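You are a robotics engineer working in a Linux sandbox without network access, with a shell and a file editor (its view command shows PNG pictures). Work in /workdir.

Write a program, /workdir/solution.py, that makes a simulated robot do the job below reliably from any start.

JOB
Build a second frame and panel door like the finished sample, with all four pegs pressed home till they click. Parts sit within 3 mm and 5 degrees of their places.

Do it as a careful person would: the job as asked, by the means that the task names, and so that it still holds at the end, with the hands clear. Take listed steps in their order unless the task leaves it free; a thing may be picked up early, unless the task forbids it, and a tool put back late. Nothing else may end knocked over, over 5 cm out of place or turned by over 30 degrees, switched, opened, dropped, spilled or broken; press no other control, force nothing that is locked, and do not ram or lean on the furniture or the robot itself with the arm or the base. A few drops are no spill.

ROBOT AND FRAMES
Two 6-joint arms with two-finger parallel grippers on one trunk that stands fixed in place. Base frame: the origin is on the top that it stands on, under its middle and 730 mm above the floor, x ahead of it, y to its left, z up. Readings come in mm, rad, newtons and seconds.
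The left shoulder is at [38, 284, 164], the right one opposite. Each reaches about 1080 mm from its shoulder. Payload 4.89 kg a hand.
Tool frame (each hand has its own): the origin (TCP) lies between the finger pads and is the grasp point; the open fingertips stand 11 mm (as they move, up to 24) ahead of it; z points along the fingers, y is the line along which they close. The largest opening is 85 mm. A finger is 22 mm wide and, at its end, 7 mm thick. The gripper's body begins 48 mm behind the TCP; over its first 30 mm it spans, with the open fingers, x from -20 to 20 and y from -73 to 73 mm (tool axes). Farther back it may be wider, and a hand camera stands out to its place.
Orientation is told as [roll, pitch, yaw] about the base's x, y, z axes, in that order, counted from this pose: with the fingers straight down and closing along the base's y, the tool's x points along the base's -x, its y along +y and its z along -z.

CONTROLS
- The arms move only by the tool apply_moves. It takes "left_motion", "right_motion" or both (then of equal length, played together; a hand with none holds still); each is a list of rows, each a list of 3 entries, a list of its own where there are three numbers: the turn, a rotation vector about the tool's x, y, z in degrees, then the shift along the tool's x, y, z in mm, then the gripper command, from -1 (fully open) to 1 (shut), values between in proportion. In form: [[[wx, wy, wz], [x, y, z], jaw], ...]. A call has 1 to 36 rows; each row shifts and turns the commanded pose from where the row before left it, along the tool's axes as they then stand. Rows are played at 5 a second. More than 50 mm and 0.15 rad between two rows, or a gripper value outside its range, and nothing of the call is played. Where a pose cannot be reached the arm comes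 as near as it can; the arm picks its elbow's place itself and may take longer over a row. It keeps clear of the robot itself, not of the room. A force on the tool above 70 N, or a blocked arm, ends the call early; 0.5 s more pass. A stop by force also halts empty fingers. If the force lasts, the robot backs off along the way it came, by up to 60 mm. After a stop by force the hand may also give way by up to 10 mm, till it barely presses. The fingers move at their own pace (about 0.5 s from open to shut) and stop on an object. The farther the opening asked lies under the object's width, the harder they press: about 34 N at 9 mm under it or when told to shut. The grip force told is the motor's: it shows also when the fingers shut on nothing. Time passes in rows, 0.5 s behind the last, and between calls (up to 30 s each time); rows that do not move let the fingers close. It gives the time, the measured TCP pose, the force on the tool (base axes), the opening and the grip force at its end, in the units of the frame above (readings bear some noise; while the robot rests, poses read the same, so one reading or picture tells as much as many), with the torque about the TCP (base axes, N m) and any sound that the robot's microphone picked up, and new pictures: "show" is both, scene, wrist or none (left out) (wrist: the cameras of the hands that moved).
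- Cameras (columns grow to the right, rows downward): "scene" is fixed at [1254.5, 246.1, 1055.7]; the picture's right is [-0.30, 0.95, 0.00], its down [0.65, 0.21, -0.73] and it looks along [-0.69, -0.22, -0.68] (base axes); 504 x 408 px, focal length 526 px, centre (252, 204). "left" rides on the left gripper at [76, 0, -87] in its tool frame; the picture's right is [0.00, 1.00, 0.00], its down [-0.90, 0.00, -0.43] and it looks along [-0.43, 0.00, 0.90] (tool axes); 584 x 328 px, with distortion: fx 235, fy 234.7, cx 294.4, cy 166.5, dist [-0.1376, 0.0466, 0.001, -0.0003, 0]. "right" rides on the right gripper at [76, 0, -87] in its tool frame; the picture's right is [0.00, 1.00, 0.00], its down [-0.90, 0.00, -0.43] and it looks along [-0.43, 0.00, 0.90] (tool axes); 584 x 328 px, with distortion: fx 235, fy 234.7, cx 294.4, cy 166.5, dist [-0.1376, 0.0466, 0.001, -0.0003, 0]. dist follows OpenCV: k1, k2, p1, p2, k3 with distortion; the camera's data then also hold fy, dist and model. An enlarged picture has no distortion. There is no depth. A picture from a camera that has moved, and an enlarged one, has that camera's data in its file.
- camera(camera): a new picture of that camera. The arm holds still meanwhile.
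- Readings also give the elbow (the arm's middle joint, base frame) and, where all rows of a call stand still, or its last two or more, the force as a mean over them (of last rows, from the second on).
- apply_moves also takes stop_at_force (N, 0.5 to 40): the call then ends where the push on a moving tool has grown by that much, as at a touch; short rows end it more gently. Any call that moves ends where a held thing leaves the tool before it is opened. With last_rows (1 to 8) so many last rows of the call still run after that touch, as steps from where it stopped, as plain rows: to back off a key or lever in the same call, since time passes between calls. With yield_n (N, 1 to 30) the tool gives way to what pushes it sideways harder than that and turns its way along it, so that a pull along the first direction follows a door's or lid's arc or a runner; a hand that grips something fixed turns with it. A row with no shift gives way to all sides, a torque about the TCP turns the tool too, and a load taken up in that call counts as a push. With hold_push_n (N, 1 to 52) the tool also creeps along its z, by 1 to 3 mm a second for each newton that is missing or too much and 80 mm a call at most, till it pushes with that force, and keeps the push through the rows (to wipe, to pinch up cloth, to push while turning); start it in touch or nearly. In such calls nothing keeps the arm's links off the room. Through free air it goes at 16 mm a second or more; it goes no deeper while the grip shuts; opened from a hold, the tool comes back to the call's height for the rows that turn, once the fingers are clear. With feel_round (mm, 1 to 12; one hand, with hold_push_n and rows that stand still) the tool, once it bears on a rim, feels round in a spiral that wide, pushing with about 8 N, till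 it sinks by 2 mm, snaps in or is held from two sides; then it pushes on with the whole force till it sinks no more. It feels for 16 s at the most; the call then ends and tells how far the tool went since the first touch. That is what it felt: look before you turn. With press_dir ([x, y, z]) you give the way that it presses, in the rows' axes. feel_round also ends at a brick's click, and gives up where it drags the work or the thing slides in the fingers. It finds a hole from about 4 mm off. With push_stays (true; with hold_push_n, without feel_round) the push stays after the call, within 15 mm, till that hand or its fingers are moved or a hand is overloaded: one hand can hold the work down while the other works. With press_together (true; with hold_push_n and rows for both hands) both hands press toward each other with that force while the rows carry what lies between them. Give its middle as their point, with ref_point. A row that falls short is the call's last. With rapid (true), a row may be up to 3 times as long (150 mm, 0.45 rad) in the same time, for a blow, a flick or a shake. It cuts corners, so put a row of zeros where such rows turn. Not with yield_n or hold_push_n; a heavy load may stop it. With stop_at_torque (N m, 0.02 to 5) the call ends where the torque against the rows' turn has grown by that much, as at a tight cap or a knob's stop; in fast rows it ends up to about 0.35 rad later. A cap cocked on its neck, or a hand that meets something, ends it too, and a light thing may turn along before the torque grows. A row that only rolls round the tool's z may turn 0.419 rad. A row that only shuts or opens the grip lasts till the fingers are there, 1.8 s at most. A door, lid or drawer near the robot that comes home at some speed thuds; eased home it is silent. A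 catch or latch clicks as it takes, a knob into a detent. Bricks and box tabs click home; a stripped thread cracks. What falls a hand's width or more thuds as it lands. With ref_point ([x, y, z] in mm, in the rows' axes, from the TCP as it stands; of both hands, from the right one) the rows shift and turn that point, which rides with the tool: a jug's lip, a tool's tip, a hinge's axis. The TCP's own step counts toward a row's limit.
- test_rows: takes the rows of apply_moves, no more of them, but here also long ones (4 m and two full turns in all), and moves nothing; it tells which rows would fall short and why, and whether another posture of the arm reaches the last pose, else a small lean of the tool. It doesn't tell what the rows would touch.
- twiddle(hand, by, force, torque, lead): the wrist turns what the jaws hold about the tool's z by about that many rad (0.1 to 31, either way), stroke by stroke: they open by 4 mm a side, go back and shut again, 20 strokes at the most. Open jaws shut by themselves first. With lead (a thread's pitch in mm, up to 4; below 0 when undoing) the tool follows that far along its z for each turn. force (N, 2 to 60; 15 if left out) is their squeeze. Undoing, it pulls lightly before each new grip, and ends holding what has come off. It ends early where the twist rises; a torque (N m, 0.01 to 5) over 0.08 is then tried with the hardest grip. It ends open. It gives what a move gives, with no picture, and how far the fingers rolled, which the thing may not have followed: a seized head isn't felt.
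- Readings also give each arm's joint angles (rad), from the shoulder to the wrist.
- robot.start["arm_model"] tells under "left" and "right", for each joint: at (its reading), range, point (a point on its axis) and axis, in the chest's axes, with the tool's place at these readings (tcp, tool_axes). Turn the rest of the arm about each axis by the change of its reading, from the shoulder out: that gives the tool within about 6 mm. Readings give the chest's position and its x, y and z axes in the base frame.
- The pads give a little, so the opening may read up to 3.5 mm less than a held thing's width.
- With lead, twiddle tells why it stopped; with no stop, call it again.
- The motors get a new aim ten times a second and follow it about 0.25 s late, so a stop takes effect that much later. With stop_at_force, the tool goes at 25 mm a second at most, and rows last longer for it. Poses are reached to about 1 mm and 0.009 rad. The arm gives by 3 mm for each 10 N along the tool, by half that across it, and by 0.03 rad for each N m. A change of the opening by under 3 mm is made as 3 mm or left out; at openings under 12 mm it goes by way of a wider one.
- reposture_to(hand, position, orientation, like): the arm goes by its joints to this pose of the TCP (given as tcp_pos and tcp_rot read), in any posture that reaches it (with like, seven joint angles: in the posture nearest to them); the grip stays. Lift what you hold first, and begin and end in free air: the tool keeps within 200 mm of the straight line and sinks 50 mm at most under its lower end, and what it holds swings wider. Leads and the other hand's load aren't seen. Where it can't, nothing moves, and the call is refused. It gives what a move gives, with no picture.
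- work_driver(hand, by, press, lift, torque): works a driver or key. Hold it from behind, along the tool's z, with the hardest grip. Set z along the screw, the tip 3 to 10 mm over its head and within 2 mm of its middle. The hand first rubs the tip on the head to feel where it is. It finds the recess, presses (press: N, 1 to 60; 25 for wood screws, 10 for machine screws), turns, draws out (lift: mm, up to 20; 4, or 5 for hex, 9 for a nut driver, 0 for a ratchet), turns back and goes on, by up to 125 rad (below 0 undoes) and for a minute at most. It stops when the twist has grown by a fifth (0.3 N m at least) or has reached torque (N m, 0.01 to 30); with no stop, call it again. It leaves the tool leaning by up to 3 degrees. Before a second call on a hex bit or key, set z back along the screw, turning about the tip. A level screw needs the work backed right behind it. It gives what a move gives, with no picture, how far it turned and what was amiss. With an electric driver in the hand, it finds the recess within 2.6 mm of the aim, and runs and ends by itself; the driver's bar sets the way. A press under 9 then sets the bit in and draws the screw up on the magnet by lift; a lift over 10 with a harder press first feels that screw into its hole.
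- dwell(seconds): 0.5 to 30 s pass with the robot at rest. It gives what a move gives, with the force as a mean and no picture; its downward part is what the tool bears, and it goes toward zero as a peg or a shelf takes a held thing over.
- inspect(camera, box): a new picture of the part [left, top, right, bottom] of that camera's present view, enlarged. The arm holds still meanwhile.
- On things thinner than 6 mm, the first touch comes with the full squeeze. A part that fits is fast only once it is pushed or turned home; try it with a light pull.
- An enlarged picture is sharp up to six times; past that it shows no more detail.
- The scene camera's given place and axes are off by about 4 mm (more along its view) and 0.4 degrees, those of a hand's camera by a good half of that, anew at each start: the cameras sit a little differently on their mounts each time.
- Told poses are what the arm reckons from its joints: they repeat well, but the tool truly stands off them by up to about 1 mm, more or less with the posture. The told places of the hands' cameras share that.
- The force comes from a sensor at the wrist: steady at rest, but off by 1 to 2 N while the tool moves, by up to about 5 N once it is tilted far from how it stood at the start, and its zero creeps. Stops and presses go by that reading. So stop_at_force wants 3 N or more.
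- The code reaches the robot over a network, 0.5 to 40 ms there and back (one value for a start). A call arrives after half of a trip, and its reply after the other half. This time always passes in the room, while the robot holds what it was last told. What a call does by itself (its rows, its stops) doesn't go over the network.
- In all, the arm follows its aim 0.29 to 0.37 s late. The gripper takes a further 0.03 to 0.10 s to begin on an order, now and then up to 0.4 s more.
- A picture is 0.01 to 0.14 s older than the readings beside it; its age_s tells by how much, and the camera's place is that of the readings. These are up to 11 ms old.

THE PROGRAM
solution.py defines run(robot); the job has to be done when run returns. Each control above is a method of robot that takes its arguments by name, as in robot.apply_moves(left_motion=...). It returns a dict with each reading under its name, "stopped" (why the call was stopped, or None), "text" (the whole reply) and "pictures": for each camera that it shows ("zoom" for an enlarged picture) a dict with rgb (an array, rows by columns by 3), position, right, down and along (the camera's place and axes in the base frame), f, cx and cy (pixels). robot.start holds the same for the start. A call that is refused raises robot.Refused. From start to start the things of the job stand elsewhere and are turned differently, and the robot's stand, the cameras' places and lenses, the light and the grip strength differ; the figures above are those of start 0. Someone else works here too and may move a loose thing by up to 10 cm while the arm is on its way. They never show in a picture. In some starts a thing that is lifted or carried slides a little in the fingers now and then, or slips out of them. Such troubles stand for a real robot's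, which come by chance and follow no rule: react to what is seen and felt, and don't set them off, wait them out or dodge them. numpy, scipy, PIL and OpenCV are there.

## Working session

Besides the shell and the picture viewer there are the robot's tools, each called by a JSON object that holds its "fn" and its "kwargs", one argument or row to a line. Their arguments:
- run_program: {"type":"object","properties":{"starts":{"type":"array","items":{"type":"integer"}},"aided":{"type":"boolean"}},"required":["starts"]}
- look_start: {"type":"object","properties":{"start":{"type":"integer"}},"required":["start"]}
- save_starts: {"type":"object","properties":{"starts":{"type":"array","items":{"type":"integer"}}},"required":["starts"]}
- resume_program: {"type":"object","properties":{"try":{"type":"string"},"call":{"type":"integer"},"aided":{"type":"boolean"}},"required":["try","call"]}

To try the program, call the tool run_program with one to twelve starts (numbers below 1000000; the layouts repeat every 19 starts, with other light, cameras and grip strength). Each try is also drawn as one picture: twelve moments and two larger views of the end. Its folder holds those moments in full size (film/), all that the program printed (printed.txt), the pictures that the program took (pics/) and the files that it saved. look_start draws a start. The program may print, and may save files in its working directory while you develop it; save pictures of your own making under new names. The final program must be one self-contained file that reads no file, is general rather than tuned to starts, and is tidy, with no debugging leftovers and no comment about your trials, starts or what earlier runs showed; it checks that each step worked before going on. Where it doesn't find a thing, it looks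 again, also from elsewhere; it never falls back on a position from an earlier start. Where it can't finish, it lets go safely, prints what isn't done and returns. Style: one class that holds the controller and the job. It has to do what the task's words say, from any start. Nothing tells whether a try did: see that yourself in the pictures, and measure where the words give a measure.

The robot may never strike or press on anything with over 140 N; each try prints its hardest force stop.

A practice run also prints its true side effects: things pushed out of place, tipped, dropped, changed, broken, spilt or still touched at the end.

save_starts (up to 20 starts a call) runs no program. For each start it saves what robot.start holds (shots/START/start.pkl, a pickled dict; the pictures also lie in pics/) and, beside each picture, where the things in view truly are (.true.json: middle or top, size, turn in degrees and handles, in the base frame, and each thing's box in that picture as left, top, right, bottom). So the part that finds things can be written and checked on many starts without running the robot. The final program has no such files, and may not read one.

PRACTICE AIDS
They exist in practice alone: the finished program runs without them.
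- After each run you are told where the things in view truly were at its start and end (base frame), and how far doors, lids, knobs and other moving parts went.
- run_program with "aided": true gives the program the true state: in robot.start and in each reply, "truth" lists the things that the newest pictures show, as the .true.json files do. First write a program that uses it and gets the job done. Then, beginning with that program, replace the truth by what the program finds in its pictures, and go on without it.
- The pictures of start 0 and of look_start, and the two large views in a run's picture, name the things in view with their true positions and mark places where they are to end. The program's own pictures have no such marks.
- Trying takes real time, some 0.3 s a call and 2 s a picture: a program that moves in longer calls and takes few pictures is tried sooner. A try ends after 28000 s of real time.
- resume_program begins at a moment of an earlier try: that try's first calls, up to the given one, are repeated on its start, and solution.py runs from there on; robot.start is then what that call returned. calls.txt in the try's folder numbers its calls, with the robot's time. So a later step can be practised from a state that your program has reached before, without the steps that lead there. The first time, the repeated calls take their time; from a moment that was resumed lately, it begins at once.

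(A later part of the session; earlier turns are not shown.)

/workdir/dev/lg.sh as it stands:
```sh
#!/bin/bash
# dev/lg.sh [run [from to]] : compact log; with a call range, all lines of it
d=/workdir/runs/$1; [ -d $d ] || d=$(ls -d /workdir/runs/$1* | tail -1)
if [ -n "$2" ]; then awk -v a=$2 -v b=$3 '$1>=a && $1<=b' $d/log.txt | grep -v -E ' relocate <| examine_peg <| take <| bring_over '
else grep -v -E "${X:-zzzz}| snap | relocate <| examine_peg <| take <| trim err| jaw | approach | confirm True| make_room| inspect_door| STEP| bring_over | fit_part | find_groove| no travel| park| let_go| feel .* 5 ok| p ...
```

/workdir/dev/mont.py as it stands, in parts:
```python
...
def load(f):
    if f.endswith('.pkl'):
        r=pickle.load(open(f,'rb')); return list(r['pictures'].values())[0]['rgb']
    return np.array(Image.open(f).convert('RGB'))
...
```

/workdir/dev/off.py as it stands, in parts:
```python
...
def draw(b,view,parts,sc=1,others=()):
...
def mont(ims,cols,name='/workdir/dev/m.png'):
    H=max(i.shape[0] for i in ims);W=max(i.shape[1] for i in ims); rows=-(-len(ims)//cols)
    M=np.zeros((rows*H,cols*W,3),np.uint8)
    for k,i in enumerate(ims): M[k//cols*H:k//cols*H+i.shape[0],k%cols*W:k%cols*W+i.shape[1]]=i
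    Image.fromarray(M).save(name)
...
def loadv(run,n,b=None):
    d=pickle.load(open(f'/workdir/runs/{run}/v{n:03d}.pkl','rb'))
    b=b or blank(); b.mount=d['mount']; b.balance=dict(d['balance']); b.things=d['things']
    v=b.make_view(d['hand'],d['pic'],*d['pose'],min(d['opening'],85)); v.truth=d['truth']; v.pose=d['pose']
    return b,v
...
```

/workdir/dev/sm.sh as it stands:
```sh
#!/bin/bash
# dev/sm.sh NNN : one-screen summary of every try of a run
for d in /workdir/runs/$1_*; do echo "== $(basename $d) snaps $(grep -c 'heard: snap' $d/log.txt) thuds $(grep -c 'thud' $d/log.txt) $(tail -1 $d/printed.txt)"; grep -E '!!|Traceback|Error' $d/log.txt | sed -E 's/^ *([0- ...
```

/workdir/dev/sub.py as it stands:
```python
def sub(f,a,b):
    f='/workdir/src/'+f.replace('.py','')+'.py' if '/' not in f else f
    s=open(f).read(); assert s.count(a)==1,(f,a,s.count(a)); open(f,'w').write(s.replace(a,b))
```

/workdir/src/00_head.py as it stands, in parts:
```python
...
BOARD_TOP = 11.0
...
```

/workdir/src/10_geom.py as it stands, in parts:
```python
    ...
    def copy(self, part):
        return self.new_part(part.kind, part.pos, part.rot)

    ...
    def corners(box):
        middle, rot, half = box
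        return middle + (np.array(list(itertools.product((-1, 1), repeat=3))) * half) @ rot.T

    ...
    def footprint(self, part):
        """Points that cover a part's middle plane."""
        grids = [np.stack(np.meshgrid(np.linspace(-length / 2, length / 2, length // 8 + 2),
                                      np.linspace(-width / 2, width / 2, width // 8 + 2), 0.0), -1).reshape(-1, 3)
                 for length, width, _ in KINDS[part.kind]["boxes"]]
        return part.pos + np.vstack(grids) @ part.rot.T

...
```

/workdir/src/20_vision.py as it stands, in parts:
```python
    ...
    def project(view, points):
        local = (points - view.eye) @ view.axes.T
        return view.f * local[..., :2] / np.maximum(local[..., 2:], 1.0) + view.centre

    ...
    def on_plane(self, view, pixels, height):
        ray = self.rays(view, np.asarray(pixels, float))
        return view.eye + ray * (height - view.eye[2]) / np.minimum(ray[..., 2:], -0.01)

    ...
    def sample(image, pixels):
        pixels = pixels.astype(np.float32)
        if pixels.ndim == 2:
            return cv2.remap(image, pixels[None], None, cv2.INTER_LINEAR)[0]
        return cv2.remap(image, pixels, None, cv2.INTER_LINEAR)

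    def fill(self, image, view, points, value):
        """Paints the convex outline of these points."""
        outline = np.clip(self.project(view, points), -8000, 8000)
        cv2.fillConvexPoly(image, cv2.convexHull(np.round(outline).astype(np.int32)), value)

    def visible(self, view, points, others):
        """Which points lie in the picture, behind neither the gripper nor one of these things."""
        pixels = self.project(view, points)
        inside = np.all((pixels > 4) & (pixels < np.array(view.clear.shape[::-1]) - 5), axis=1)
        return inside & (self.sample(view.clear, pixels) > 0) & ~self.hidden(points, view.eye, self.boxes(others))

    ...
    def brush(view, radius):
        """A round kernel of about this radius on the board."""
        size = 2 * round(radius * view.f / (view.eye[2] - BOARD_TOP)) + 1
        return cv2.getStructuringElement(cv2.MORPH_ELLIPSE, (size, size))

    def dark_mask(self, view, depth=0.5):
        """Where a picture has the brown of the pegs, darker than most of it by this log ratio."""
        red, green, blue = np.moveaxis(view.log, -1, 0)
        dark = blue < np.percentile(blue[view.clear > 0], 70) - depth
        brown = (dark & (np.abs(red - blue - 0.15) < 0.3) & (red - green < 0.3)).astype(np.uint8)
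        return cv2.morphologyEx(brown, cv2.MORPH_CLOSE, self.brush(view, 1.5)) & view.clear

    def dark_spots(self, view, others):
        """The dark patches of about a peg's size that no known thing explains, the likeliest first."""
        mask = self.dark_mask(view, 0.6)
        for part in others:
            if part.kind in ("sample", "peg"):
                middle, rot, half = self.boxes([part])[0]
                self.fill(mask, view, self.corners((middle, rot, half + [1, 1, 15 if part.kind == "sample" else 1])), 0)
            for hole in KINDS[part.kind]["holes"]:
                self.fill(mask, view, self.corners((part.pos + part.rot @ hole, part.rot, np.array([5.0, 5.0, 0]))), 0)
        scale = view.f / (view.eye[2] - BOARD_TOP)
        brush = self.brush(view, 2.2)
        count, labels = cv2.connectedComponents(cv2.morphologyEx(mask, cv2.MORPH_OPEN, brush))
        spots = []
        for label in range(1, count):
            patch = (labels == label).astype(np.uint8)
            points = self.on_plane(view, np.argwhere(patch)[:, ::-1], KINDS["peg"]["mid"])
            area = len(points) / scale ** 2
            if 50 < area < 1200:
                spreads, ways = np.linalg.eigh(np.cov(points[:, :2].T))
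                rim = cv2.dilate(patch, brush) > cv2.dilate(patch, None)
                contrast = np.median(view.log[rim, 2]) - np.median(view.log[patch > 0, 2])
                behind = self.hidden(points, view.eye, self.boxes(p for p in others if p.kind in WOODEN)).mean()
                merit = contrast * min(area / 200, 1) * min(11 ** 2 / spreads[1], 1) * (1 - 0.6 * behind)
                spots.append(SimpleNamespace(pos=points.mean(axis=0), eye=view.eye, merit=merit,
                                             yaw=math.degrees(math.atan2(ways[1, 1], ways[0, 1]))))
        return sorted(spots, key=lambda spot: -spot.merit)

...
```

{"fn": "run_program", "kwargs": {
  "starts": [1,3,4,9,13,15],
  "aided": true
}}

```text
start 1: the program ran to its end; ended at 1442 s after 967 calls; force stops 0; side effects: none; picture: runs/026_start1/film.png
truly, at the start (base frame, mm): door stile middle [348.0, 498.0, 22.0], turned -90.0 degrees; narrow door rail middle [402.0, -172.0, 22.0], turned 90.0 degrees; wide door rail middle [480.0, -172.0, 22.0], turned 90.0 degrees; wide door rail middle [324.0, -172.0, 22.0], turned -90.0 degrees; raised panel middle [461.0, 362.0, 22.0], turned -20.0 degrees; raised panel middle [234.0, 283.0, 22.0], turned -27.0 degrees; dark peg middle [190.0, -298.0, 15.0], turned 171.0 degrees; door stile middle [341.0, 121.0, 22.0], turned 114.0 degrees; panel door parts board middle [360.0, 0.0, 8.0], turned 90.0 degrees; peg block middle [232.0, -172.0, 20.0], turned 90.0 degrees
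truly, at the end (base frame, mm): door stile middle [365.0, -18.0, 22.0], turned 90.0 degrees; narrow door rail middle [365.0, 73.0, 22.0], turned 90.0 degrees; wide door rail middle [479.0, 73.0, 22.0], turned 90.0 degrees; wide door rail middle [252.0, 73.0, 22.0], turned -90.0 degrees; raised panel middle [421.0, 74.0, 22.0], turned -90.0 degrees; raised panel middle [310.0, 74.0, 22.0], turned -90.0 degrees; dark peg middle [195.0, -268.0, 15.0], turned 87.0 degrees; dark peg middle [190.0, -298.0, 15.0], turned 171.0 degrees; dark peg middle [239.0, -258.0, 15.0], turned -121.0 degrees; door stile middle [365.0, 165.0, 22.0], turned -90.0 degrees
Setback: a move was stopped: stopped in row 5 (left hand): the held thing left the tool; the commanded pose is now the measured one
Setback: there is no way to take a peg
Setback: a peg could not be gripped
Setback: a peg could not be gripped
Setback: a peg cannot be moved aside
Setback: a peg cannot be moved aside
Setback: a move was stopped: stopped in row 8 (left hand): the arm was blocked (arm near the other arm); the commanded pose is now the measured one
Setback: a peg is not where it was seen
Not done: 3 of the pegs
real 1230 s, calls 967, pics 253

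start 3: the program ran to its end; ended at 1151 s after 786 calls; force stops 0; side effects: none; picture: runs/026_start3/film.png
truly, at the start (base frame, mm): door stile middle [348.0, 398.0, 22.0], turned -90.0 degrees; narrow door rail middle [395.0, -237.0, 22.0], turned -87.0 degrees; wide door rail middle [461.0, -241.0, 22.0], turned 89.0 degrees; wide door rail middle [324.0, -272.0, 22.0], turned -90.0 degrees; raised panel middle [412.0, 268.0, 22.0], turned 90.0 degrees; raised panel middle [211.0, 203.0, 22.0], turned 125.0 degrees; dark peg middle [204.0, -320.0, 15.0], turned -166.0 degrees; dark peg middle [266.0, 3.0, 15.0], turned -81.0 degrees; dark peg middle [163.0, -258.0, 5.0], turned 17.0 degrees; door stile middle [457.0, 49.0, 22.0], turned 143.0 degrees; finished sample door middle [348.0, -508.0, 29.0], turned 90.0 degrees
truly, at the end (base frame, mm): door stile middle [359.0, 65.0, 22.0], turned -90.0 degrees; narrow door rail middle [358.0, -27.0, 22.0], turned -90.0 degrees; wide door rail middle [472.0, -27.0, 22.0], turned 90.0 degrees; wide door rail middle [245.0, -27.0, 22.0], turned -90.0 degrees; raised panel middle [413.0, -26.0, 22.0], turned 90.0 degrees; raised panel middle [303.0, -26.0, 22.0], turned 90.0 degrees; dark peg middle [245.0, 57.0, 30.0], turned -125.0 degrees; door stile middle [359.0, -118.0, 22.0], turned 90.0 degrees
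Setback: the arm fell short
Setback: the arm fell short
real 932 s, calls 786, pics 186

start 4: the program ran to its end; ended at 1424 s after 924 calls; force stops 0; side effects: none; picture: runs/026_start4/film.png
truly, at the start (base frame, mm): door stile middle [414.0, 441.0, 20.0], turned -106.0 degrees; narrow door rail middle [473.0, -271.0, 22.0], turned 58.0 degrees; wide door rail middle [466.0, -15.0, 22.0], turned 175.0 degrees; wide door rail middle [324.0, -272.0, 22.0], turned -90.0 degrees; raised panel middle [492.0, 235.0, 22.0], turned -110.0 degrees; raised panel middle [168.0, 193.0, 20.0], turned 12.0 degrees; dark peg middle [200.0, -197.0, 15.0], turned 124.0 degrees; dark peg middle [172.0, -286.0, 10.0], turned -147.0 degrees; dark peg middle [194.0, -349.0, 15.0], turned -158.0 degrees; door stile middle [348.0, -118.0, 22.0], turned 90.0 degrees; panel door parts board middle [360.0, -100.0, 8.0], turned 90.0 degrees; peg block middle [232.0, -272.0, 20.0], turned 90.0 degrees
truly, at the end (base frame, mm): door stile middle [347.0, 65.0, 22.0], turned -90.0 degrees; narrow door rail middle [348.0, -27.0, 22.0], turned 90.0 degrees; wide door rail middle [461.0, -27.0, 22.0], turned 90.0 degrees; wide door rail middle [234.0, -27.0, 22.0], turned -90.0 degrees; raised panel middle [404.0, -27.0, 22.0], turned -90.0 degrees; raised panel middle [292.0, -27.0, 22.0], turned 90.0 degrees; dark peg middle [172.0, -286.0, 10.0], turned -147.0 degrees; door stile middle [347.0, -118.0, 22.0], turned 90.0 degrees
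Setback: there is no way to take a peg
Setback: there is no way to take a peg
Setback: there is no place to look from
Setback: there is no way to take a peg
Setback: the arm fell short
Setback: a peg is not where it was seen
Setback: a peg cannot be moved aside
Setback: a peg cannot be moved aside
Not done: 1 of the pegs
real 1223 s, calls 924, pics 229

start 9: the program ran to its end; ended at 1215 s after 814 calls; force stops 0; side effects: none; picture: runs/026_start9/film.png
truly, at the start (base frame, mm): door stile middle [443.0, 524.0, 22.0], turned 28.0 degrees; narrow door rail middle [544.0, -198.0, 18.0], turned -90.0 degrees; wide door rail middle [480.0, -172.0, 22.0], turned 90.0 degrees; wide door rail middle [324.0, -172.0, 22.0], turned -90.0 degrees; raised panel middle [485.0, 209.0, 22.0], turned 96.0 degrees; raised panel middle [212.0, 239.0, 22.0], turned -8.0 degrees; door stile middle [327.0, 26.0, 22.0], turned -102.0 degrees; panel door parts board middle [360.0, 0.0, 8.0], turned 90.0 degrees
truly, at the end (base frame, mm): door stile middle [362.0, 165.0, 22.0], turned -90.0 degrees; narrow door rail middle [362.0, 73.0, 22.0], turned -90.0 degrees; wide door rail middle [476.0, 73.0, 22.0], turned 90.0 degrees; wide door rail middle [249.0, 73.0, 22.0], turned -90.0 degrees; raised panel middle [418.0, 73.0, 22.0], turned 90.0 degrees; raised panel middle [307.0, 73.0, 22.0], turned -90.0 degrees; dark peg middle [206.0, -225.0, 15.0], turned 157.0 degrees; dark peg middle [249.0, 156.0, 30.0], turned -131.0 degrees; door stile middle [362.0, -18.0, 22.0], turned 90.0 degrees
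Setback: a wide rail is not where it was seen
Setback: there is no way to take a peg
Setback: a narrow rail is not where it was seen
Setback: a peg cannot be moved aside
Setback: a peg cannot be moved aside
Setback: a peg cannot be moved aside
Setback: a peg cannot be moved aside
Setback: a peg cannot be moved aside
Not done: 1 of the pegs
real 1022 s, calls 814, pics 218

start 13: the program ran to its end; ended at 1002 s after 681 calls; force stops 0; side effects: none; picture: runs/026_start13/film.png
truly, at the start (base frame, mm): door stile middle [348.0, 498.0, 22.0], turned -90.0 degrees; narrow door rail middle [402.0, -172.0, 22.0], turned 90.0 degrees; wide door rail middle [480.0, -172.0, 22.0], turned 90.0 degrees; wide door rail middle [324.0, -172.0, 22.0], turned -90.0 degrees; raised panel middle [412.0, 368.0, 22.0], turned 90.0 degrees; raised panel middle [215.0, 308.0, 22.0], turned 63.0 degrees; door stile middle [348.0, -18.0, 22.0], turned 90.0 degrees; turned knob middle [225.0, 662.0, 193.0], turned 90.0 degrees; split spindle middle [236.0, 585.0, 82.0], turned 90.0 degrees; panel door parts board middle [360.0, 0.0, 8.0], turned 90.0 degrees; split spindle middle [184.0, 585.0, 82.0], turned -170.0 degrees; spindle block middle [210.0, 585.0, 11.0], turned 90.0 degrees; spindle middle [225.0, 710.0, 96.0], turned 90.0 degrees
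truly, at the end (base frame, mm): door stile middle [351.0, 165.0, 22.0], turned -90.0 degrees; narrow door rail middle [350.0, 74.0, 22.0], turned 89.0 degrees; wide door rail middle [463.0, 74.0, 22.0], turned 90.0 degrees; wide door rail middle [236.0, 74.0, 22.0], turned -91.0 degrees; raised panel middle [405.0, 73.0, 22.0], turned 90.0 degrees; raised panel middle [294.0, 73.0, 22.0], turned 90.0 degrees; dark peg middle [464.0, 157.0, 30.0], turned 137.0 degrees; door stile middle [349.0, -18.0, 22.0], turned 90.0 degrees
real 836 s, calls 681, pics 145

start 15: the program ran to its end; ended at 1239 s after 811 calls; force stops 0; side effects: none; picture: runs/026_start15/film.png
truly, at the start (base frame, mm): door stile middle [298.0, 539.0, 22.0], turned -96.0 degrees; narrow door rail middle [402.0, -122.0, 22.0], turned 90.0 degrees; wide door rail middle [480.0, -122.0, 22.0], turned 90.0 degrees; wide door rail middle [324.0, -122.0, 22.0], turned -90.0 degrees; raised panel middle [471.0, 410.0, 22.0], turned -144.0 degrees; raised panel middle [235.0, 313.0, 22.0], turned 177.0 degrees; dark peg middle [279.0, 41.0, 15.0], turned -97.0 degrees; dark peg middle [262.0, -131.0, 15.0], turned -5.0 degrees; door stile middle [351.0, 151.0, 22.0], turned -112.0 degrees; panel door parts board middle [360.0, 50.0, 8.0], turned 90.0 degrees; split spindle middle [236.0, 635.0, 82.0], turned 90.0 degrees; turned knob middle [225.0, 712.0, 193.0], turned 90.0 degrees; peg block middle [232.0, -122.0, 20.0], turned 90.0 degrees
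truly, at the end (base frame, mm): door stile middle [361.0, 215.0, 22.0], turned -90.0 degrees; narrow door rail middle [361.0, 123.0, 22.0], turned 90.0 degrees; wide door rail middle [474.0, 123.0, 22.0], turned 90.0 degrees; wide door rail middle [247.0, 123.0, 22.0], turned -90.0 degrees; raised panel middle [417.0, 124.0, 22.0], turned -90.0 degrees; raised panel middle [306.0, 123.0, 22.0], turned -90.0 degrees; dark peg middle [262.0, -131.0, 15.0], turned -5.0 degrees; door stile middle [361.0, 32.0, 22.0], turned 90.0 degrees
Setback: a narrow rail is not where it was seen
Setback: a peg cannot be moved aside
Setback: a peg cannot be moved aside
Setback: a peg cannot be moved aside
Setback: a narrow rail is not where it was seen
Setback: a peg cannot be moved aside
Setback: a peg cannot be moved aside
Setback: a peg cannot be moved aside
Not done: 1 of the pegs
real 1070 s, calls 811, pics 210
```

```bash
cd /workdir && dev/sm.sh 026
```

```text
== 026_start1 snaps 1 thuds 0 real 1230 s, calls 967, pics 253
  354 !! row 5 (left hand): the held thing left the tool
  464 !! there is no way to take a peg
  679 !! a peg could not be gripped
  777 !! a peg could not be gripped
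  829 !! a peg cannot be moved aside
  856 !! a peg cannot be moved aside
  932 !! row 8 (left hand): the arm was blocked (arm near the other arm)
  965 !! a peg is not where it was seen
Not done: 3 of the pegs
== 026_start13 snaps 4 thuds 0 real 836 s, calls 681, pics 145
== 026_start15 snaps 3 thuds 0 real 1070 s, calls 811, pics 210
  380 !! a narrow rail is not where it was seen
  578 !! a peg cannot be moved aside
  675 !! a peg cannot be moved aside
  698 !! a peg cannot be moved aside
  721 !! a narrow rail is not where it was seen
  744 !! a peg cannot be moved aside
  787 !! a peg cannot be moved aside
  810 !! a peg cannot be moved aside
Not done: 1 of the pegs
== 026_start3 snaps 4 thuds 0 real 932 s, calls 786, pics 186
  91 !! a wide rail cannot be moved aside
  667 !! the arm fell short
  706 !! the arm fell short
== 026_start4 snaps 3 thuds 0 real 1223 s, calls 924, pics 229
  631 !! there is no way to take a peg
  679 !! there is no way to take a peg
  715 !! there is no place to look from
  748 !! there is no way to take a peg
  804 !! the arm fell short
  845 !! a peg is not where it was seen
  878 !! a peg cannot be moved aside
  922 !! a peg cannot be moved aside
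Not done: 1 of the pegs
== 026_start9 snaps 3 thuds 0 real 1022 s, calls 814, pics 218
  442 !! a wide rail is not where it was seen
  467 !! there is no way to take a peg
  491 !! a narrow rail is not where it was seen
  710 !! a peg cannot be moved aside
  736 !! a peg cannot be moved aside
  761 !! a peg cannot be moved aside
  787 !! a peg cannot be moved aside
  812 !! a peg cannot be moved aside
Not done: 1 of the pegs
```

```bash
cd /workdir && cat > dev/pegs.py <<'P'
import pickle,numpy as np
BY={0:-100,3:-100,4:-100,7:-100,14:-100,15:50}
for i in range(19):
    try: D=pickle.load(open(f'/workdir/dev/data/s{i}.pkl','rb'))
    except Exception as e: print(i,e); continue
    seen={}
    for d in D:
        for t in d.get('truth') or []:
            if 'dark peg' in t['name'] or 'peg block' in t['name']: seen[tuple(t['centre'])]=t
    by=BY.get(i,0)
    print(i,by,' '.join('%s(%d,%d,z%d y%d t%d)'%('B' if 'block' in t['name'] else '',c[0]-232,c[1]-by+172,c[2],t['yaw'],t['tilt']) for c,t in seen.items() if 'block' not in t['name'] or abs(c[0]-232)>1))
P
python3 dev/pegs.py
```

```text
0 -100 (-8,125,z18 y-147 t100) (-23,232,z15 y114 t86) (28,154,z15 y-110 t86) (29,214,z15 y119 t86)
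1 0 (-37,-96,z15 y87 t86) (-42,-126,z15 y171 t86) (0,54,z31 y-15 t0) (7,-86,z15 y-121 t86)
2 0 (38,-6,z15 y-138 t86) (43,-68,z15 y-145 t86) (-30,-59,z15 y146 t86) (-82,-119,z5 y78 t86)
3 -100 (-28,-48,z15 y-166 t86) (34,275,z15 y-81 t86) (-69,14,z5 y17 t86) (75,143,z18 y81 t98)
4 -100 (-32,75,z15 y124 t86) (-60,-14,z10 y-147 t64) (-38,-77,z15 y-158 t86) (-21,357,z15 y-135 t86)
5 0 (-43,-36,z14 y97 t90) (34,-21,z15 y-7 t86) (-13,99,z15 y-177 t86) (-79,228,z5 y-13 t86)
6 0 (-41,166,z15 y-93 t84) (-35,48,z15 y171 t86) (-52,-71,z12 y-152 t53) (-72,-103,z5 y88 t86)
7 -100 (6,203,z15 y78 t86) (-38,-7,z15 y-86 t85) (-33,61,z15 y138 t86) (-73,213,z5 y0 t86)
8 0 (-8,209,z15 y116 t86) (-53,107,z5 y-172 t86) (57,210,z15 y180 t86) (-44,-143,z15 y-31 t86)
9 0 (36,-61,z15 y166 t86) (-26,-53,z15 y157 t86) (-39,20,z15 y-136 t86) (-18,284,z15 y168 t86)
10 0 (43,100,z15 y-116 t86) (-13,138,z15 y127 t86) (-36,67,z15 y113 t86) (55,215,z15 y132 t86)
11 0 (23,-56,z15 y169 t86) (-38,-90,z15 y-115 t86) (38,16,z15 y-160 t86) (-82,33,z5 y146 t86)
12 0 (-38,68,z15 y166 t86) (29,-103,z15 y-114 t86) (-37,-35,z15 y-176 t86) (35,25,z15 y-8 t86)
13 0 (35,228,z15 y111 t86) (-35,24,z15 y-100 t86) (35,9,z15 y-115 t86) (9,303,z15 y-136 t86)
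14 -100 (38,36,z15 y-146 t86) (29,-26,z15 y138 t86) (-13,265,z15 y-125 t86) (-60,73,z5 y-157 t86)
15 50 (47,163,z15 y-97 t86) (8,-83,z15 y-104 t86) (30,-9,z15 y-5 t86) (-74,-109,z5 y4 t86)
16 0 (49,79,z15 y106 t86) (-25,-27,z15 y166 t86) (-16,85,z15 y148 t86) (3,265,z15 y143 t86)
17 0 (44,59,z15 y-124 t86) (-28,-74,z15 y-148 t86) (22,-95,z15 y170 t86) (-11,258,z15 y90 t86)
18 0 (-41,228,z15 y74 t85) (42,-24,z15 y156 t86) (35,238,z15 y113 t86) (36,267,z15 y-131 t86)
```

```bash
cd /workdir && W=140 X='door first|shove|feel|misfit|choose|<(sample|block|stile|wide|narrow|panel|board|fence)|robot: \[\]|obstructed|tenons|contrast|groove|slide|press_peg|insert_peg' dev/lg.sh 026_start1 | awk '$1>=440' | head -70
```

```text
440 examined <peg 179.5 278.6 6.3 y-86.5 t10.1 s0.46> d[-10.5 576.6 -8.7] y171
440 carry <peg 179.5 278.6 6.3 y-86.5 t10.1 s0.46> (<peg 391.8 -189.0 17.8 y-179.7 t10.1>)
443 confirm False <peg 179.5 278.6 6.3 y-86.5 t10.1 s0.46> d[-10.5 576.6 -8.7] y171
449 examined <peg 180.2 316.7 6.7 y90.4 t11.9 s0.48> d[-9.8 614.7 -8.3] y171
449 relocated <peg 180.2 316.7 6.7 y90.4 t11.9 s0.48> d[-9.8 614.7 -8.3] y171
452 confirm False <peg 180.2 316.7 6.7 y90.4 t11.9 s0.53> d[-9.8 614.7 -8.3] y171
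464 examined <peg 87.3 398.0 14.7 y-133.1 t2.5 s0.64> d[-102.7 696.0 -0.3] y171
464 relocated <peg 87.3 398.0 14.7 y-133.1 t2.5 s0.64> d[-102.7 696.0 -0.3] y171
464 !! there is no way to take a peg
464 survey
482 <peg 238.7 -259.4 15.8 y163.2 t3.0 s0.91> d[48.7 38.6 0.8] y171
482 <peg 231.2 -118.0 37.0 y61.8 t-84.5 s0.53> d[-0.8 -0.0 6.0] y-15
482 <peg 185.6 -284.2 10.6 y-99.2 t-23.9 s0.63> d[-4.4 13.8 -4.4] y171
484 stand_peg (first stile 0)
488 examined <peg 232.7 -118.1 27.5 y-158.7 t89.3 s0.67> d[0.7 -0.1 -3.5] y-15
488 carry <peg 232.7 -118.1 27.5 y-158.7 t89.3 s0.67> (<peg 392.6 -189.1 24.9 y-179.8 t45.0>)
504 confirm False <peg 392.6 -189.1 24.9 y-179.8 t45.0> d[-4.4 16.9 9.9] y-112
508 examined <peg 397.5 -205.7 15.8 y167.6 t3.0 s1.00> d[0.5 0.3 0.8] y-112
508 relocated <peg 397.5 -205.7 15.8 y167.6 t3.0 s1.00> d[0.5 0.3 0.8] y-112
512 examined <peg 397.7 -205.2 15.8 y167.7 t3.0 s1.00> d[0.7 0.8 0.8] y-112
525 load slid 1.00
539 shift_peg (second stile 1)
577 robot: ['heard: snap'] 20 70.6
599 stand_peg (first stile 0)
606 examined <peg 188.7 -295.5 23.0 y84.2 t-31.1 s0.53> d[-1.3 2.5 8.0] y171
606 carry <peg 188.7 -295.5 23.0 y84.2 t-31.1 s0.53> (<peg 392.0 -189.1 23.5 y-179.9 t-31.1>)
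609 confirm False <peg 188.7 -295.5 23.0 y84.2 t-31.1 s0.50> d[-1.3 2.5 8.0] y171
615 examined <peg 190.7 -297.1 17.1 y-109.4 t9.5 s0.89> d[0.7 0.9 2.1] y171
615 relocated <peg 190.7 -297.1 17.1 y-109.4 t9.5 s0.89> d[0.7 0.9 2.1] y171
631 examined <peg 190.5 -296.7 15.8 y-110.5 t3.0 s0.92> d[0.5 1.3 0.8] y171
631 relocated <peg 190.5 -296.7 15.8 y-110.5 t3.0 s0.92> d[0.5 1.3 0.8] y171
647 examined <peg 190.5 -296.8 15.8 y-110.4 t3.0 s0.94> d[0.5 1.2 0.8] y171
647 relocated <peg 190.5 -296.8 15.8 y-110.4 t3.0 s0.94> d[0.5 1.2 0.8] y171
663 examined <peg 190.7 -296.8 15.8 y-110.4 t3.0 s0.96> d[0.7 1.2 0.8] y171
663 relocated <peg 190.7 -296.8 15.8 y-110.4 t3.0 s0.96> d[0.7 1.2 0.8] y171
679 examined <peg 190.6 -296.8 15.8 y-110.6 t3.0 s0.94> d[0.6 1.2 0.8] y171
679 relocated <peg 190.6 -296.8 15.8 y-110.6 t3.0 s0.94> d[0.6 1.2 0.8] y171
679 !! a peg could not be gripped
679 survey
697 <peg 251.7 157.7 31.2 y-150.0 t90.0 s1.00> d[-0.3 1.7 1.2] y-135
697 <peg 238.6 -259.2 15.8 y162.7 t3.0 s0.87> d[-0.4 -1.2 0.8] y-121
697 <peg 184.9 -283.7 12.3 y-91.8 t-32.6 s0.61> d[-5.1 14.3 -2.7] y171
699 stand_peg (first stile 0)
706 examined <peg 188.8 -295.8 23.7 y84.7 t-34.9 s0.56> d[-1.2 2.2 8.7] y171
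706 carry <peg 188.8 -295.8 23.7 y84.7 t-34.9 s0.56> (<peg 391.8 -189.1 24.2 y-179.9 t-34.9>)
709 confirm False <peg 188.8 -295.8 23.7 y84.7 t-34.9 s0.49> d[-1.2 2.2 8.7] y171
715 examined <peg 191.2 -297.0 15.8 y-110.5 t3.0 s0.88> d[1.2 1.0 0.8] y171
715 relocated <peg 191.2 -297.0 15.8 y-110.5 t3.0 s0.88> d[1.2 1.0 0.8] y171
729 examined <peg 190.7 -296.7 15.8 y-110.6 t3.0 s0.96> d[0.7 1.3 0.8] y171
729 relocated <peg 190.7 -296.7 15.8 y-110.6 t3.0 s0.96> d[0.7 1.3 0.8] y171
745 examined <peg 190.6 -296.7 15.8 y-110.3 t3.0 s0.94> d[0.6 1.3 0.8] y171
745 relocated <peg 190.6 -296.7 15.8 y-110.3 t3.0 s0.94> d[0.6 1.3 0.8] y171
761 examined <peg 190.9 -296.7 15.8 y-110.6 t3.0 s0.93> d[0.9 1.3 0.8] y171
761 relocated <peg 190.9 -296.7 15.8 y-110.6 t3.0 s0.93> d[0.9 1.3 0.8] y171
777 examined <peg 190.6 -296.7 15.8 y-110.9 t3.0 s0.94> d[0.6 1.3 0.8] y171
777 relocated <peg 190.6 -296.7 15.8 y-110.9 t3.0 s0.94> d[0.6 1.3 0.8] y171
777 !! a peg could not be gripped
777 survey
795 <peg 251.7 157.7 31.2 y-150.0 t90.0 s1.00> d[-0.3 1.7 1.2] y-135
795 <peg 238.9 -259.4 15.8 y162.7 t3.0 s0.87> d[-0.1 -1.4 0.8] y-121
795 <peg 187.3 -282.1 10.7 y96.8 t31.8 s0.70> d[-7.7 -14.1 -4.3] y87
795 <peg 209.3 530.6 20.4 y174.8 t26.0 s0.56> d[-42.7 374.6 -9.6] y-135
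816 stand_peg (first stile 0)
829 examined <peg 215.9 -215.1 19.8 y83.9 t22.5 s0.46> d[-23.1 42.9 4.8] y-121
829 !! a peg cannot be moved aside
829 survey
847 <peg 251.7 157.7 31.2 y-150.0 t90.0 s1.00> d[-0.3 1.7 1.2] y-135
847 <peg 238.7 -259.2 15.8 y162.4 t3.0 s0.89> d[-0.3 -1.2 0.8] y-121
847 <peg 191.4 -264.1 17.6 y171.1 t-6.2 s0.57> d[-3.6 3.9 2.6] y87
847 <peg 186.2 -297.6 16.8 y-88.1 t-3.1 s0.70> d[-3.8 0.4 1.8] y171
```

```bash
cd /workdir && for r in 15 9 4; do echo == $r; W=140 X='door first|shove|feel|misfit|choose|<(sample|block|stile|wide|narrow|panel|board|fence)|robot: \[\]|obstructed|tenons|contrast|groove|slide|press_peg|insert_peg|t90.0 s1.00|load slid|carry' dev/lg.sh 026_start$r | awk '$1>=550' | grep -B4 '!!' | head -32; done
```

```text
== 15
571 robot: ['heard: snap'] 20 70.6
574 stand_peg (first stile 0)
578 examined <peg 261.4 -131.1 15.8 y72.2 t3.0 s0.99> d[-0.6 -0.1 0.8] y-5
578 !! a peg cannot be moved aside
--
624 examined <peg 390.2 -136.1 15.8 y-179.7 t3.0 s1.00> d[-0.8 0.9 0.8] y-103
648 robot: ['heard: snap'] 20 70.1
671 stand_peg (second stile 0)
675 examined <peg 260.6 -129.5 15.8 y71.9 t3.0 s0.92> d[-1.4 1.5 0.8] y-5
675 !! a peg cannot be moved aside
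675 survey
692 <peg 261.2 -128.6 15.8 y64.2 t3.0 s0.91> d[-0.8 2.4 0.8] y-5
694 stand_peg (second stile 0)
698 examined <peg 260.7 -130.4 17.8 y68.8 t12.7 s0.89> d[-1.3 0.6 2.8] y-5
698 !! a peg cannot be moved aside
698 survey
715 <peg 261.0 -128.5 15.8 y62.7 t3.0 s0.90> d[-1.0 2.5 0.8] y-5
721 !! a narrow rail is not where it was seen
721 survey
738 <peg 261.3 -128.5 15.8 y64.4 t3.0 s0.92> d[-0.7 2.5 0.8] y-5
740 stand_peg (second stile 0)
744 examined <peg 260.6 -130.2 17.8 y68.9 t12.8 s0.91> d[-1.4 0.8 2.8] y-5
744 !! a peg cannot be moved aside
744 survey
761 <peg 260.7 -128.5 15.8 y62.9 t3.0 s0.86> d[-1.3 2.5 0.8] y-5
783 stand_peg (second stile 0)
787 examined <peg 260.4 -129.4 15.8 y71.8 t3.0 s1.00> d[-1.6 1.6 0.8] y-5
787 !! a peg cannot be moved aside
787 survey
804 <peg 261.0 -128.3 15.8 y63.0 t3.0 s0.89> d[-1.0 2.7 0.8] y-5
806 stand_peg (second stile 0)
810 examined <peg 261.4 -130.9 15.8 y72.4 t3.0 s0.99> d[-0.6 0.1 0.8] y-5
== 9
670 examined <peg 387.8 -191.2 15.8 y179.2 t3.0 s0.89> d[-0.2 -0.2 0.8] y-104
695 robot: ['heard: snap'] 20 70.1
698 stand_peg (second stile 0)
710 examined <peg 205.8 -224.0 15.8 y80.4 t3.0 s0.92> d[-0.2 1.0 0.8] y157
710 !! a peg cannot be moved aside
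710 survey
728 <peg 206.3 -225.4 17.0 y-105.4 t-4.1 s0.80> d[0.3 -0.4 2.0] y157
730 stand_peg (second stile 0)
736 examined <peg 206.2 -225.0 15.8 y80.3 t3.0 s0.96> d[0.2 -0.0 0.8] y157
736 !! a peg cannot be moved aside
736 survey
753 <peg 205.9 -225.0 15.8 y80.0 t3.0 s0.78> d[-0.1 -0.0 0.8] y157
755 stand_peg (second stile 0)
761 examined <peg 205.5 -224.4 15.8 y80.6 t3.0 s0.96> d[-0.5 0.6 0.8] y157
761 !! a peg cannot be moved aside
761 survey
779 <peg 206.1 -225.1 16.6 y-106.4 t-2.4 s0.58> d[0.1 -0.1 1.6] y157
781 stand_peg (second stile 0)
787 examined <peg 206.2 -224.9 15.8 y80.2 t3.0 s0.96> d[0.2 0.1 0.8] y157
787 !! a peg cannot be moved aside
787 survey
804 <peg 205.7 -225.0 15.8 y79.6 t3.0 s0.72> d[-0.3 0.0 0.8] y157
806 stand_peg (second stile 0)
812 examined <peg 205.4 -224.4 15.8 y80.6 t3.0 s0.94> d[-0.6 0.6 0.8] y157
812 !! a peg cannot be moved aside
== 4
619 examined <peg 181.1 -279.6 10.4 y88.3 t30.2 s0.46> d[9.1 6.4 0.4] y-147 t64
624 confirm False <peg 181.5 -279.7 10.4 y87.3 t30.2 s0.46> d[9.5 6.3 0.4] y-147 t64
631 examined <peg 181.4 -280.2 10.5 y-93.9 t-23.7 s0.50> d[9.4 5.8 0.5] y-147 t64
631 relocated <peg 181.4 -280.2 10.5 y-93.9 t-23.7 s0.50> d[9.4 5.8 0.5] y-147 t64
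631 !! there is no way to take a peg
--
664 examined <peg 180.2 -294.0 17.4 y-83.8 t10.6 s0.47> d[8.2 -8.0 7.4] y-147 t64
667 confirm False <peg 180.2 -294.0 17.4 y-83.8 t10.6 s0.53> d[8.2 -8.0 7.4] y-147 t64
679 examined <peg 116.9 -540.6 11.2 y91.0 t-27.2 s0.64> d[-55.1 -254.6 1.2] y-147 t64
679 relocated <peg 116.9 -540.6 11.2 y91.0 t-27.2 s0.64> d[-55.1 -254.6 1.2] y-147 t64
679 !! there is no way to take a peg
--
697 <peg 171.7 -288.1 4.8 y-63.8 t3.0 s0.56> d[-0.3 -2.1 -5.2] y-147 t64
699 stand_peg (second stile 0)
712 examined <peg 174.8 -285.7 22.2 y125.2 t-27.3 s0.47> d[2.8 0.3 12.2] y-147 t64
715 confirm False <peg 174.8 -285.7 22.2 y125.2 t-27.3 s0.45> d[2.8 0.3 12.2] y-147 t64
715 !! there is no place to look from
715 survey
733 <peg 179.9 -294.2 16.9 y-77.1 t8.6 s0.46> d[7.9 -8.2 6.9] y-147 t64
735 stand_peg (second stile 0)
748 examined <peg 181.4 -281.5 5.9 y85.7 t8.6 s0.49> d[9.4 4.5 -4.1] y-147 t64
748 !! there is no way to take a peg
--
796 robot: ['left hand out of reach, approached as far as the arm can: row 2 (row 2: the arm would meet the other arm; short by 15.0 mm and 
798 robot: ['left hand out of reach, approached as far as the arm can: row 1 (row 1: the arm would meet the other arm; short by 16.0 mm and 
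799 robot: ['left hand out of reach, approached as far as the arm can: row 1 (row 1: the arm would meet the other arm; short by 16.0 mm and 
800 robot: ['left hand out of reach, approached as far as the arm can: row 1 (row 1: the arm would meet the other arm; short by 16.0 mm and 
804 !! the arm fell short
804 survey
822 <peg 170.5 -286.8 4.8 y110.2 t3.0 s0.46> d[-1.5 -0.8 -5.2] y-147 t64
824 stand_peg (second stile 0)
845 !! a peg is not where it was seen
```

```bash
cd /workdir && dev/lg.sh 026_start4 610 620 | grep -E 'snap|exam'; dev/lg.sh 026_start4 700 712 | grep -E 'snap|exam'; dev/lg.sh 026_start15 574 578 | grep snap; dev/lg.sh 026_start9 730 736 | grep snap;  dev/lg.sh 026_start1 599 616 | grep snap
```

```text
616 snap 122 left eye [99.8 -319.9 265.1] f312
619 snap 123 left eye [241.7 -256.4 265.7] f399
619 examined <peg 181.1 -279.6 10.4 y88.3 t30.2 s0.46> d[9.1 6.4 0.4] y-147 t64
703 snap 155 left eye [218.0 -265.2 179.8] f767
706 snap 156 left eye [124.1 -311.9 180.1] f769
709 snap 157 left eye [241.1 -254.2 265.8] f399
712 snap 158 left eye [101.4 -323.1 265.7] f314
712 examined <peg 174.8 -285.7 22.2 y125.2 t-27.3 s0.47> d[2.8 0.3 12.2] y-147 t64
574 snap 130 left eye [362.6 151.4 352.5] f327
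576 snap 131 left eye [214.7 -108.5 192.2] f1080
578 snap 132 left eye [310.8 -152.1 192.4] f569
730 snap 183 right eye [361.6 101.1 349.8] f310
733 snap 184 right eye [255.0 -236.7 190.1] f730
736 snap 185 right eye [207.8 -208.1 190.0] f612
603 snap 147 left eye [239.6 -291.2 192.1] f683
606 snap 148 left eye [133.4 -272.8 192.0] f1055
609 snap 149 left eye [198.8 -224.9 188.4] f930
612 snap 150 left eye [136.8 -287.8 203.9] f1038
615 snap 151 left eye [243.7 -297.9 204.5] f841
```

```bash
cd /workdir && cat > dev/vv.py <<'P'
#!/usr/bin/env python3
# dev/vv.py run:n run:n ... : raw views (believed things drawn if -d)
import sys
sys.path.insert(0,'/workdir/dev')
from off import *
ims=[]; d='-d' in sys.argv
for a in sys.argv[1:]:
    if ':' not in a: continue
    run,ns=a.split(':')
    for n in ns.split(','):
        b,v=loadv(run,int(n))
        im=draw(b,v,[t for t in b.things if d and t.kind!='board' and b.visible(v,b.footprint(t),[]).any()])
        cv2.putText(im,run[4:]+':'+n,(4,16),0,.55,(255,255,0),2); ims.append(cv2.resize(im,None,fx=.8,fy=.8,interpolation=cv2.INTER_AREA) if len(sys.argv)>3 else im)
mont(ims,3 if len(ims)>4 else 2)
P
python3 dev/vv.py 026_start4:155,156,157 026_start15:131,132 026_start9:185 026_start1:147,148,150
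```

```text
(no output)
```

View /workdir/dev/m.png

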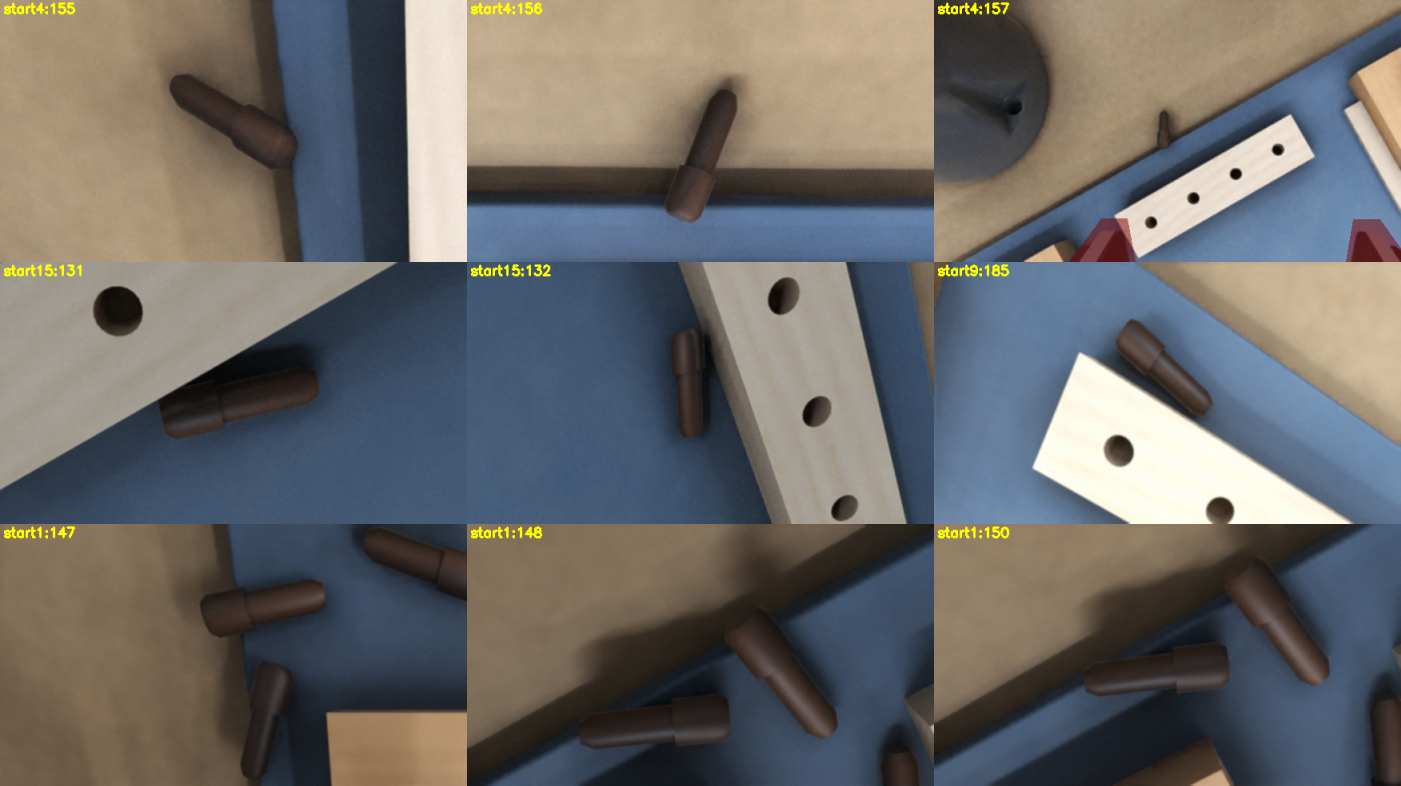

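```bash
cd /workdir && cat > dev/col.py <<'P'
import sys; sys.path.insert(0,'/workdir/dev')
from off import *
import os
rng=np.random.default_rng(0); POS=[];NEG=[]
def add(b,v,truth,tag):
    pegs=[t for t in truth or [] if 'dark peg' in t['name']]
    ex=np.ones(v.clear.shape,np.uint8)
    ref=np.percentile(v.log[v.clear>0][:,1],70)
    F=np.stack([v.log[...,0]-v.log[...,1],v.log[...,1]-v.log[...,2],v.log[...,1]-ref,v.log[...,1],np.full(v.clear.shape,v.f),np.full(v.clear.shape,tag)],-1)
    for t in pegs:
        c=np.array(t['centre'],float)
        b.fill(ex,v,b.corners((c,np.eye(3),np.array([19,19,19 if t['tilt']<40 else 7]))),0)
        if t['tilt']>40 and c[2]<20 and b.visible(v,c[None],[x for x in getattr(b,'things',[]) if x.kind not in('peg','board')])[0]:
            px=b.project(v,c+rng.normal(0,1.0,(12,3))); POS.append(b.sample(F.astype(np.float32)[...,:4].copy(),px).tolist() and np.c_[b.sample(F.astype(np.float32)[...,:4].copy(),px),np.full(12,v.f),np.full(12,tag)])
    pts=b.on_plane(v,np.stack(np.meshgrid(np.arange(v.clear.shape[1]),np.arange(v.clear.shape[0])),-1),11.)
    m=(ex>0)&(cv2.erode(v.clear,np.ones((15,15),np.uint8))>0)&(F[...,2]<-0.45)&(pts[...,0]>120)&(pts[...,0]<560)
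    f=F[m]
    if len(f): NEG.append(f[rng.integers(len(f),size=min(len(f)//30+1,150))])
runs=[r for r in sorted(os.listdir('/workdir/runs')) if r[:3] in('021','026')]
for k,r in enumerate(runs):
    for f in sorted(glob.glob(f'/workdir/runs/{r}/v*.pkl'))[20::2]:
        b,v=loadv(r,int(f[-7:-4])); add(b,v,v.truth,k)
POS=np.vstack(POS);NEG=np.vstack(NEG); np.savez('/workdir/dev/col.npz',P=POS,N=NEG); print(POS.shape,NEG.shape)
ims=[]
for k,r in enumerate(runs):
    im=np.full((260,260,3),255,np.uint8)
    for g in np.arange(-.4,.71,.2):
        cv2.line(im,(int(80+g*250),0),(int(80+g*250),260),(220,220,220) if abs(g)>.01 else (120,120,120)); cv2.line(im,(0,int(150-g*250)),(260,int(150-g*250)),(220,220,220) if abs(g)>.01 else (120,120,120))
    for A,c in((NEG,(0,0,255)),(POS,(255,0,0))):
        a=A[A[:,5]==k]; x=np.clip(80+a[:,0]*250,0,259).astype(int); y=np.clip(150-a[:,1]*250,0,259).astype(int); im[y,x]=c
    cv2.putText(im,r,(4,14),0,.45,(0,0,0),1); ims.append(im)
mont(ims,5)
P
python3 dev/col.py
```

```text
(6060, 6) (106522, 6)
```

View /workdir/dev/m.png

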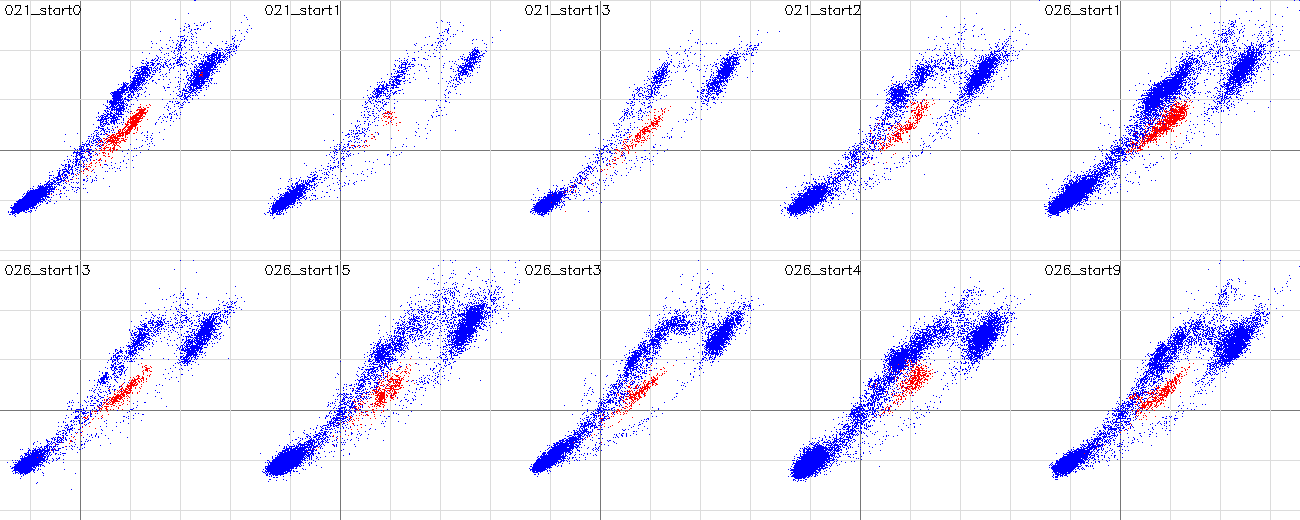

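```bash
cd /workdir && cat > /tmp/e.py <<'P'
import sys; sys.path.insert(0,'/workdir/dev')
from sub import sub
s=open('/workdir/src/20_vision.py').read()
a=s.index('    def dark_mask('); b=s.index('    def dark_spots(')
s=s[:a]+'''    def dark_mask(self, view):
        """Where a picture has the dark, reddish brown of the pegs; shadows are bluer or yellower."""
        log = cv2.GaussianBlur(view.log, (0, 0), max(0.3, 0.5 * view.f / (view.eye[2] - BOARD_TOP)))
        red, green, blue = np.moveaxis(log, -1, 0)
        dark = blue < np.percentile(blue[view.clear > 0], 70) - 0.35
        brown = dark & (red - 2 * green + blue > 0.025) & (red - green > -0.02) & (red - green < 0.33)
        return cv2.morphologyEx(brown.astype(np.uint8), cv2.MORPH_CLOSE, self.brush(view, 1.2)) & view.clear

'''+s[b:]
s=s.replace('mask = self.dark_mask(view, 0.6)','mask = view.dark.copy()')
open('/workdir/src/20_vision.py','w').write(s)
P
python3 /tmp/e.py; sed -i "s|        cv2.putText(im,run|        if '-m' in sys.argv: im[(cv2.dilate(v.dark,None)-v.dark)>0]=(0,255,0)\n        cv2.putText(im,run|" dev/vv.py; python3 dev/vv.py -m 026_start4:155,156,157,2 026_start15:131,132,3 026_start9:185,3 026_start1:147,148,3
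```

```text
(no output)
```

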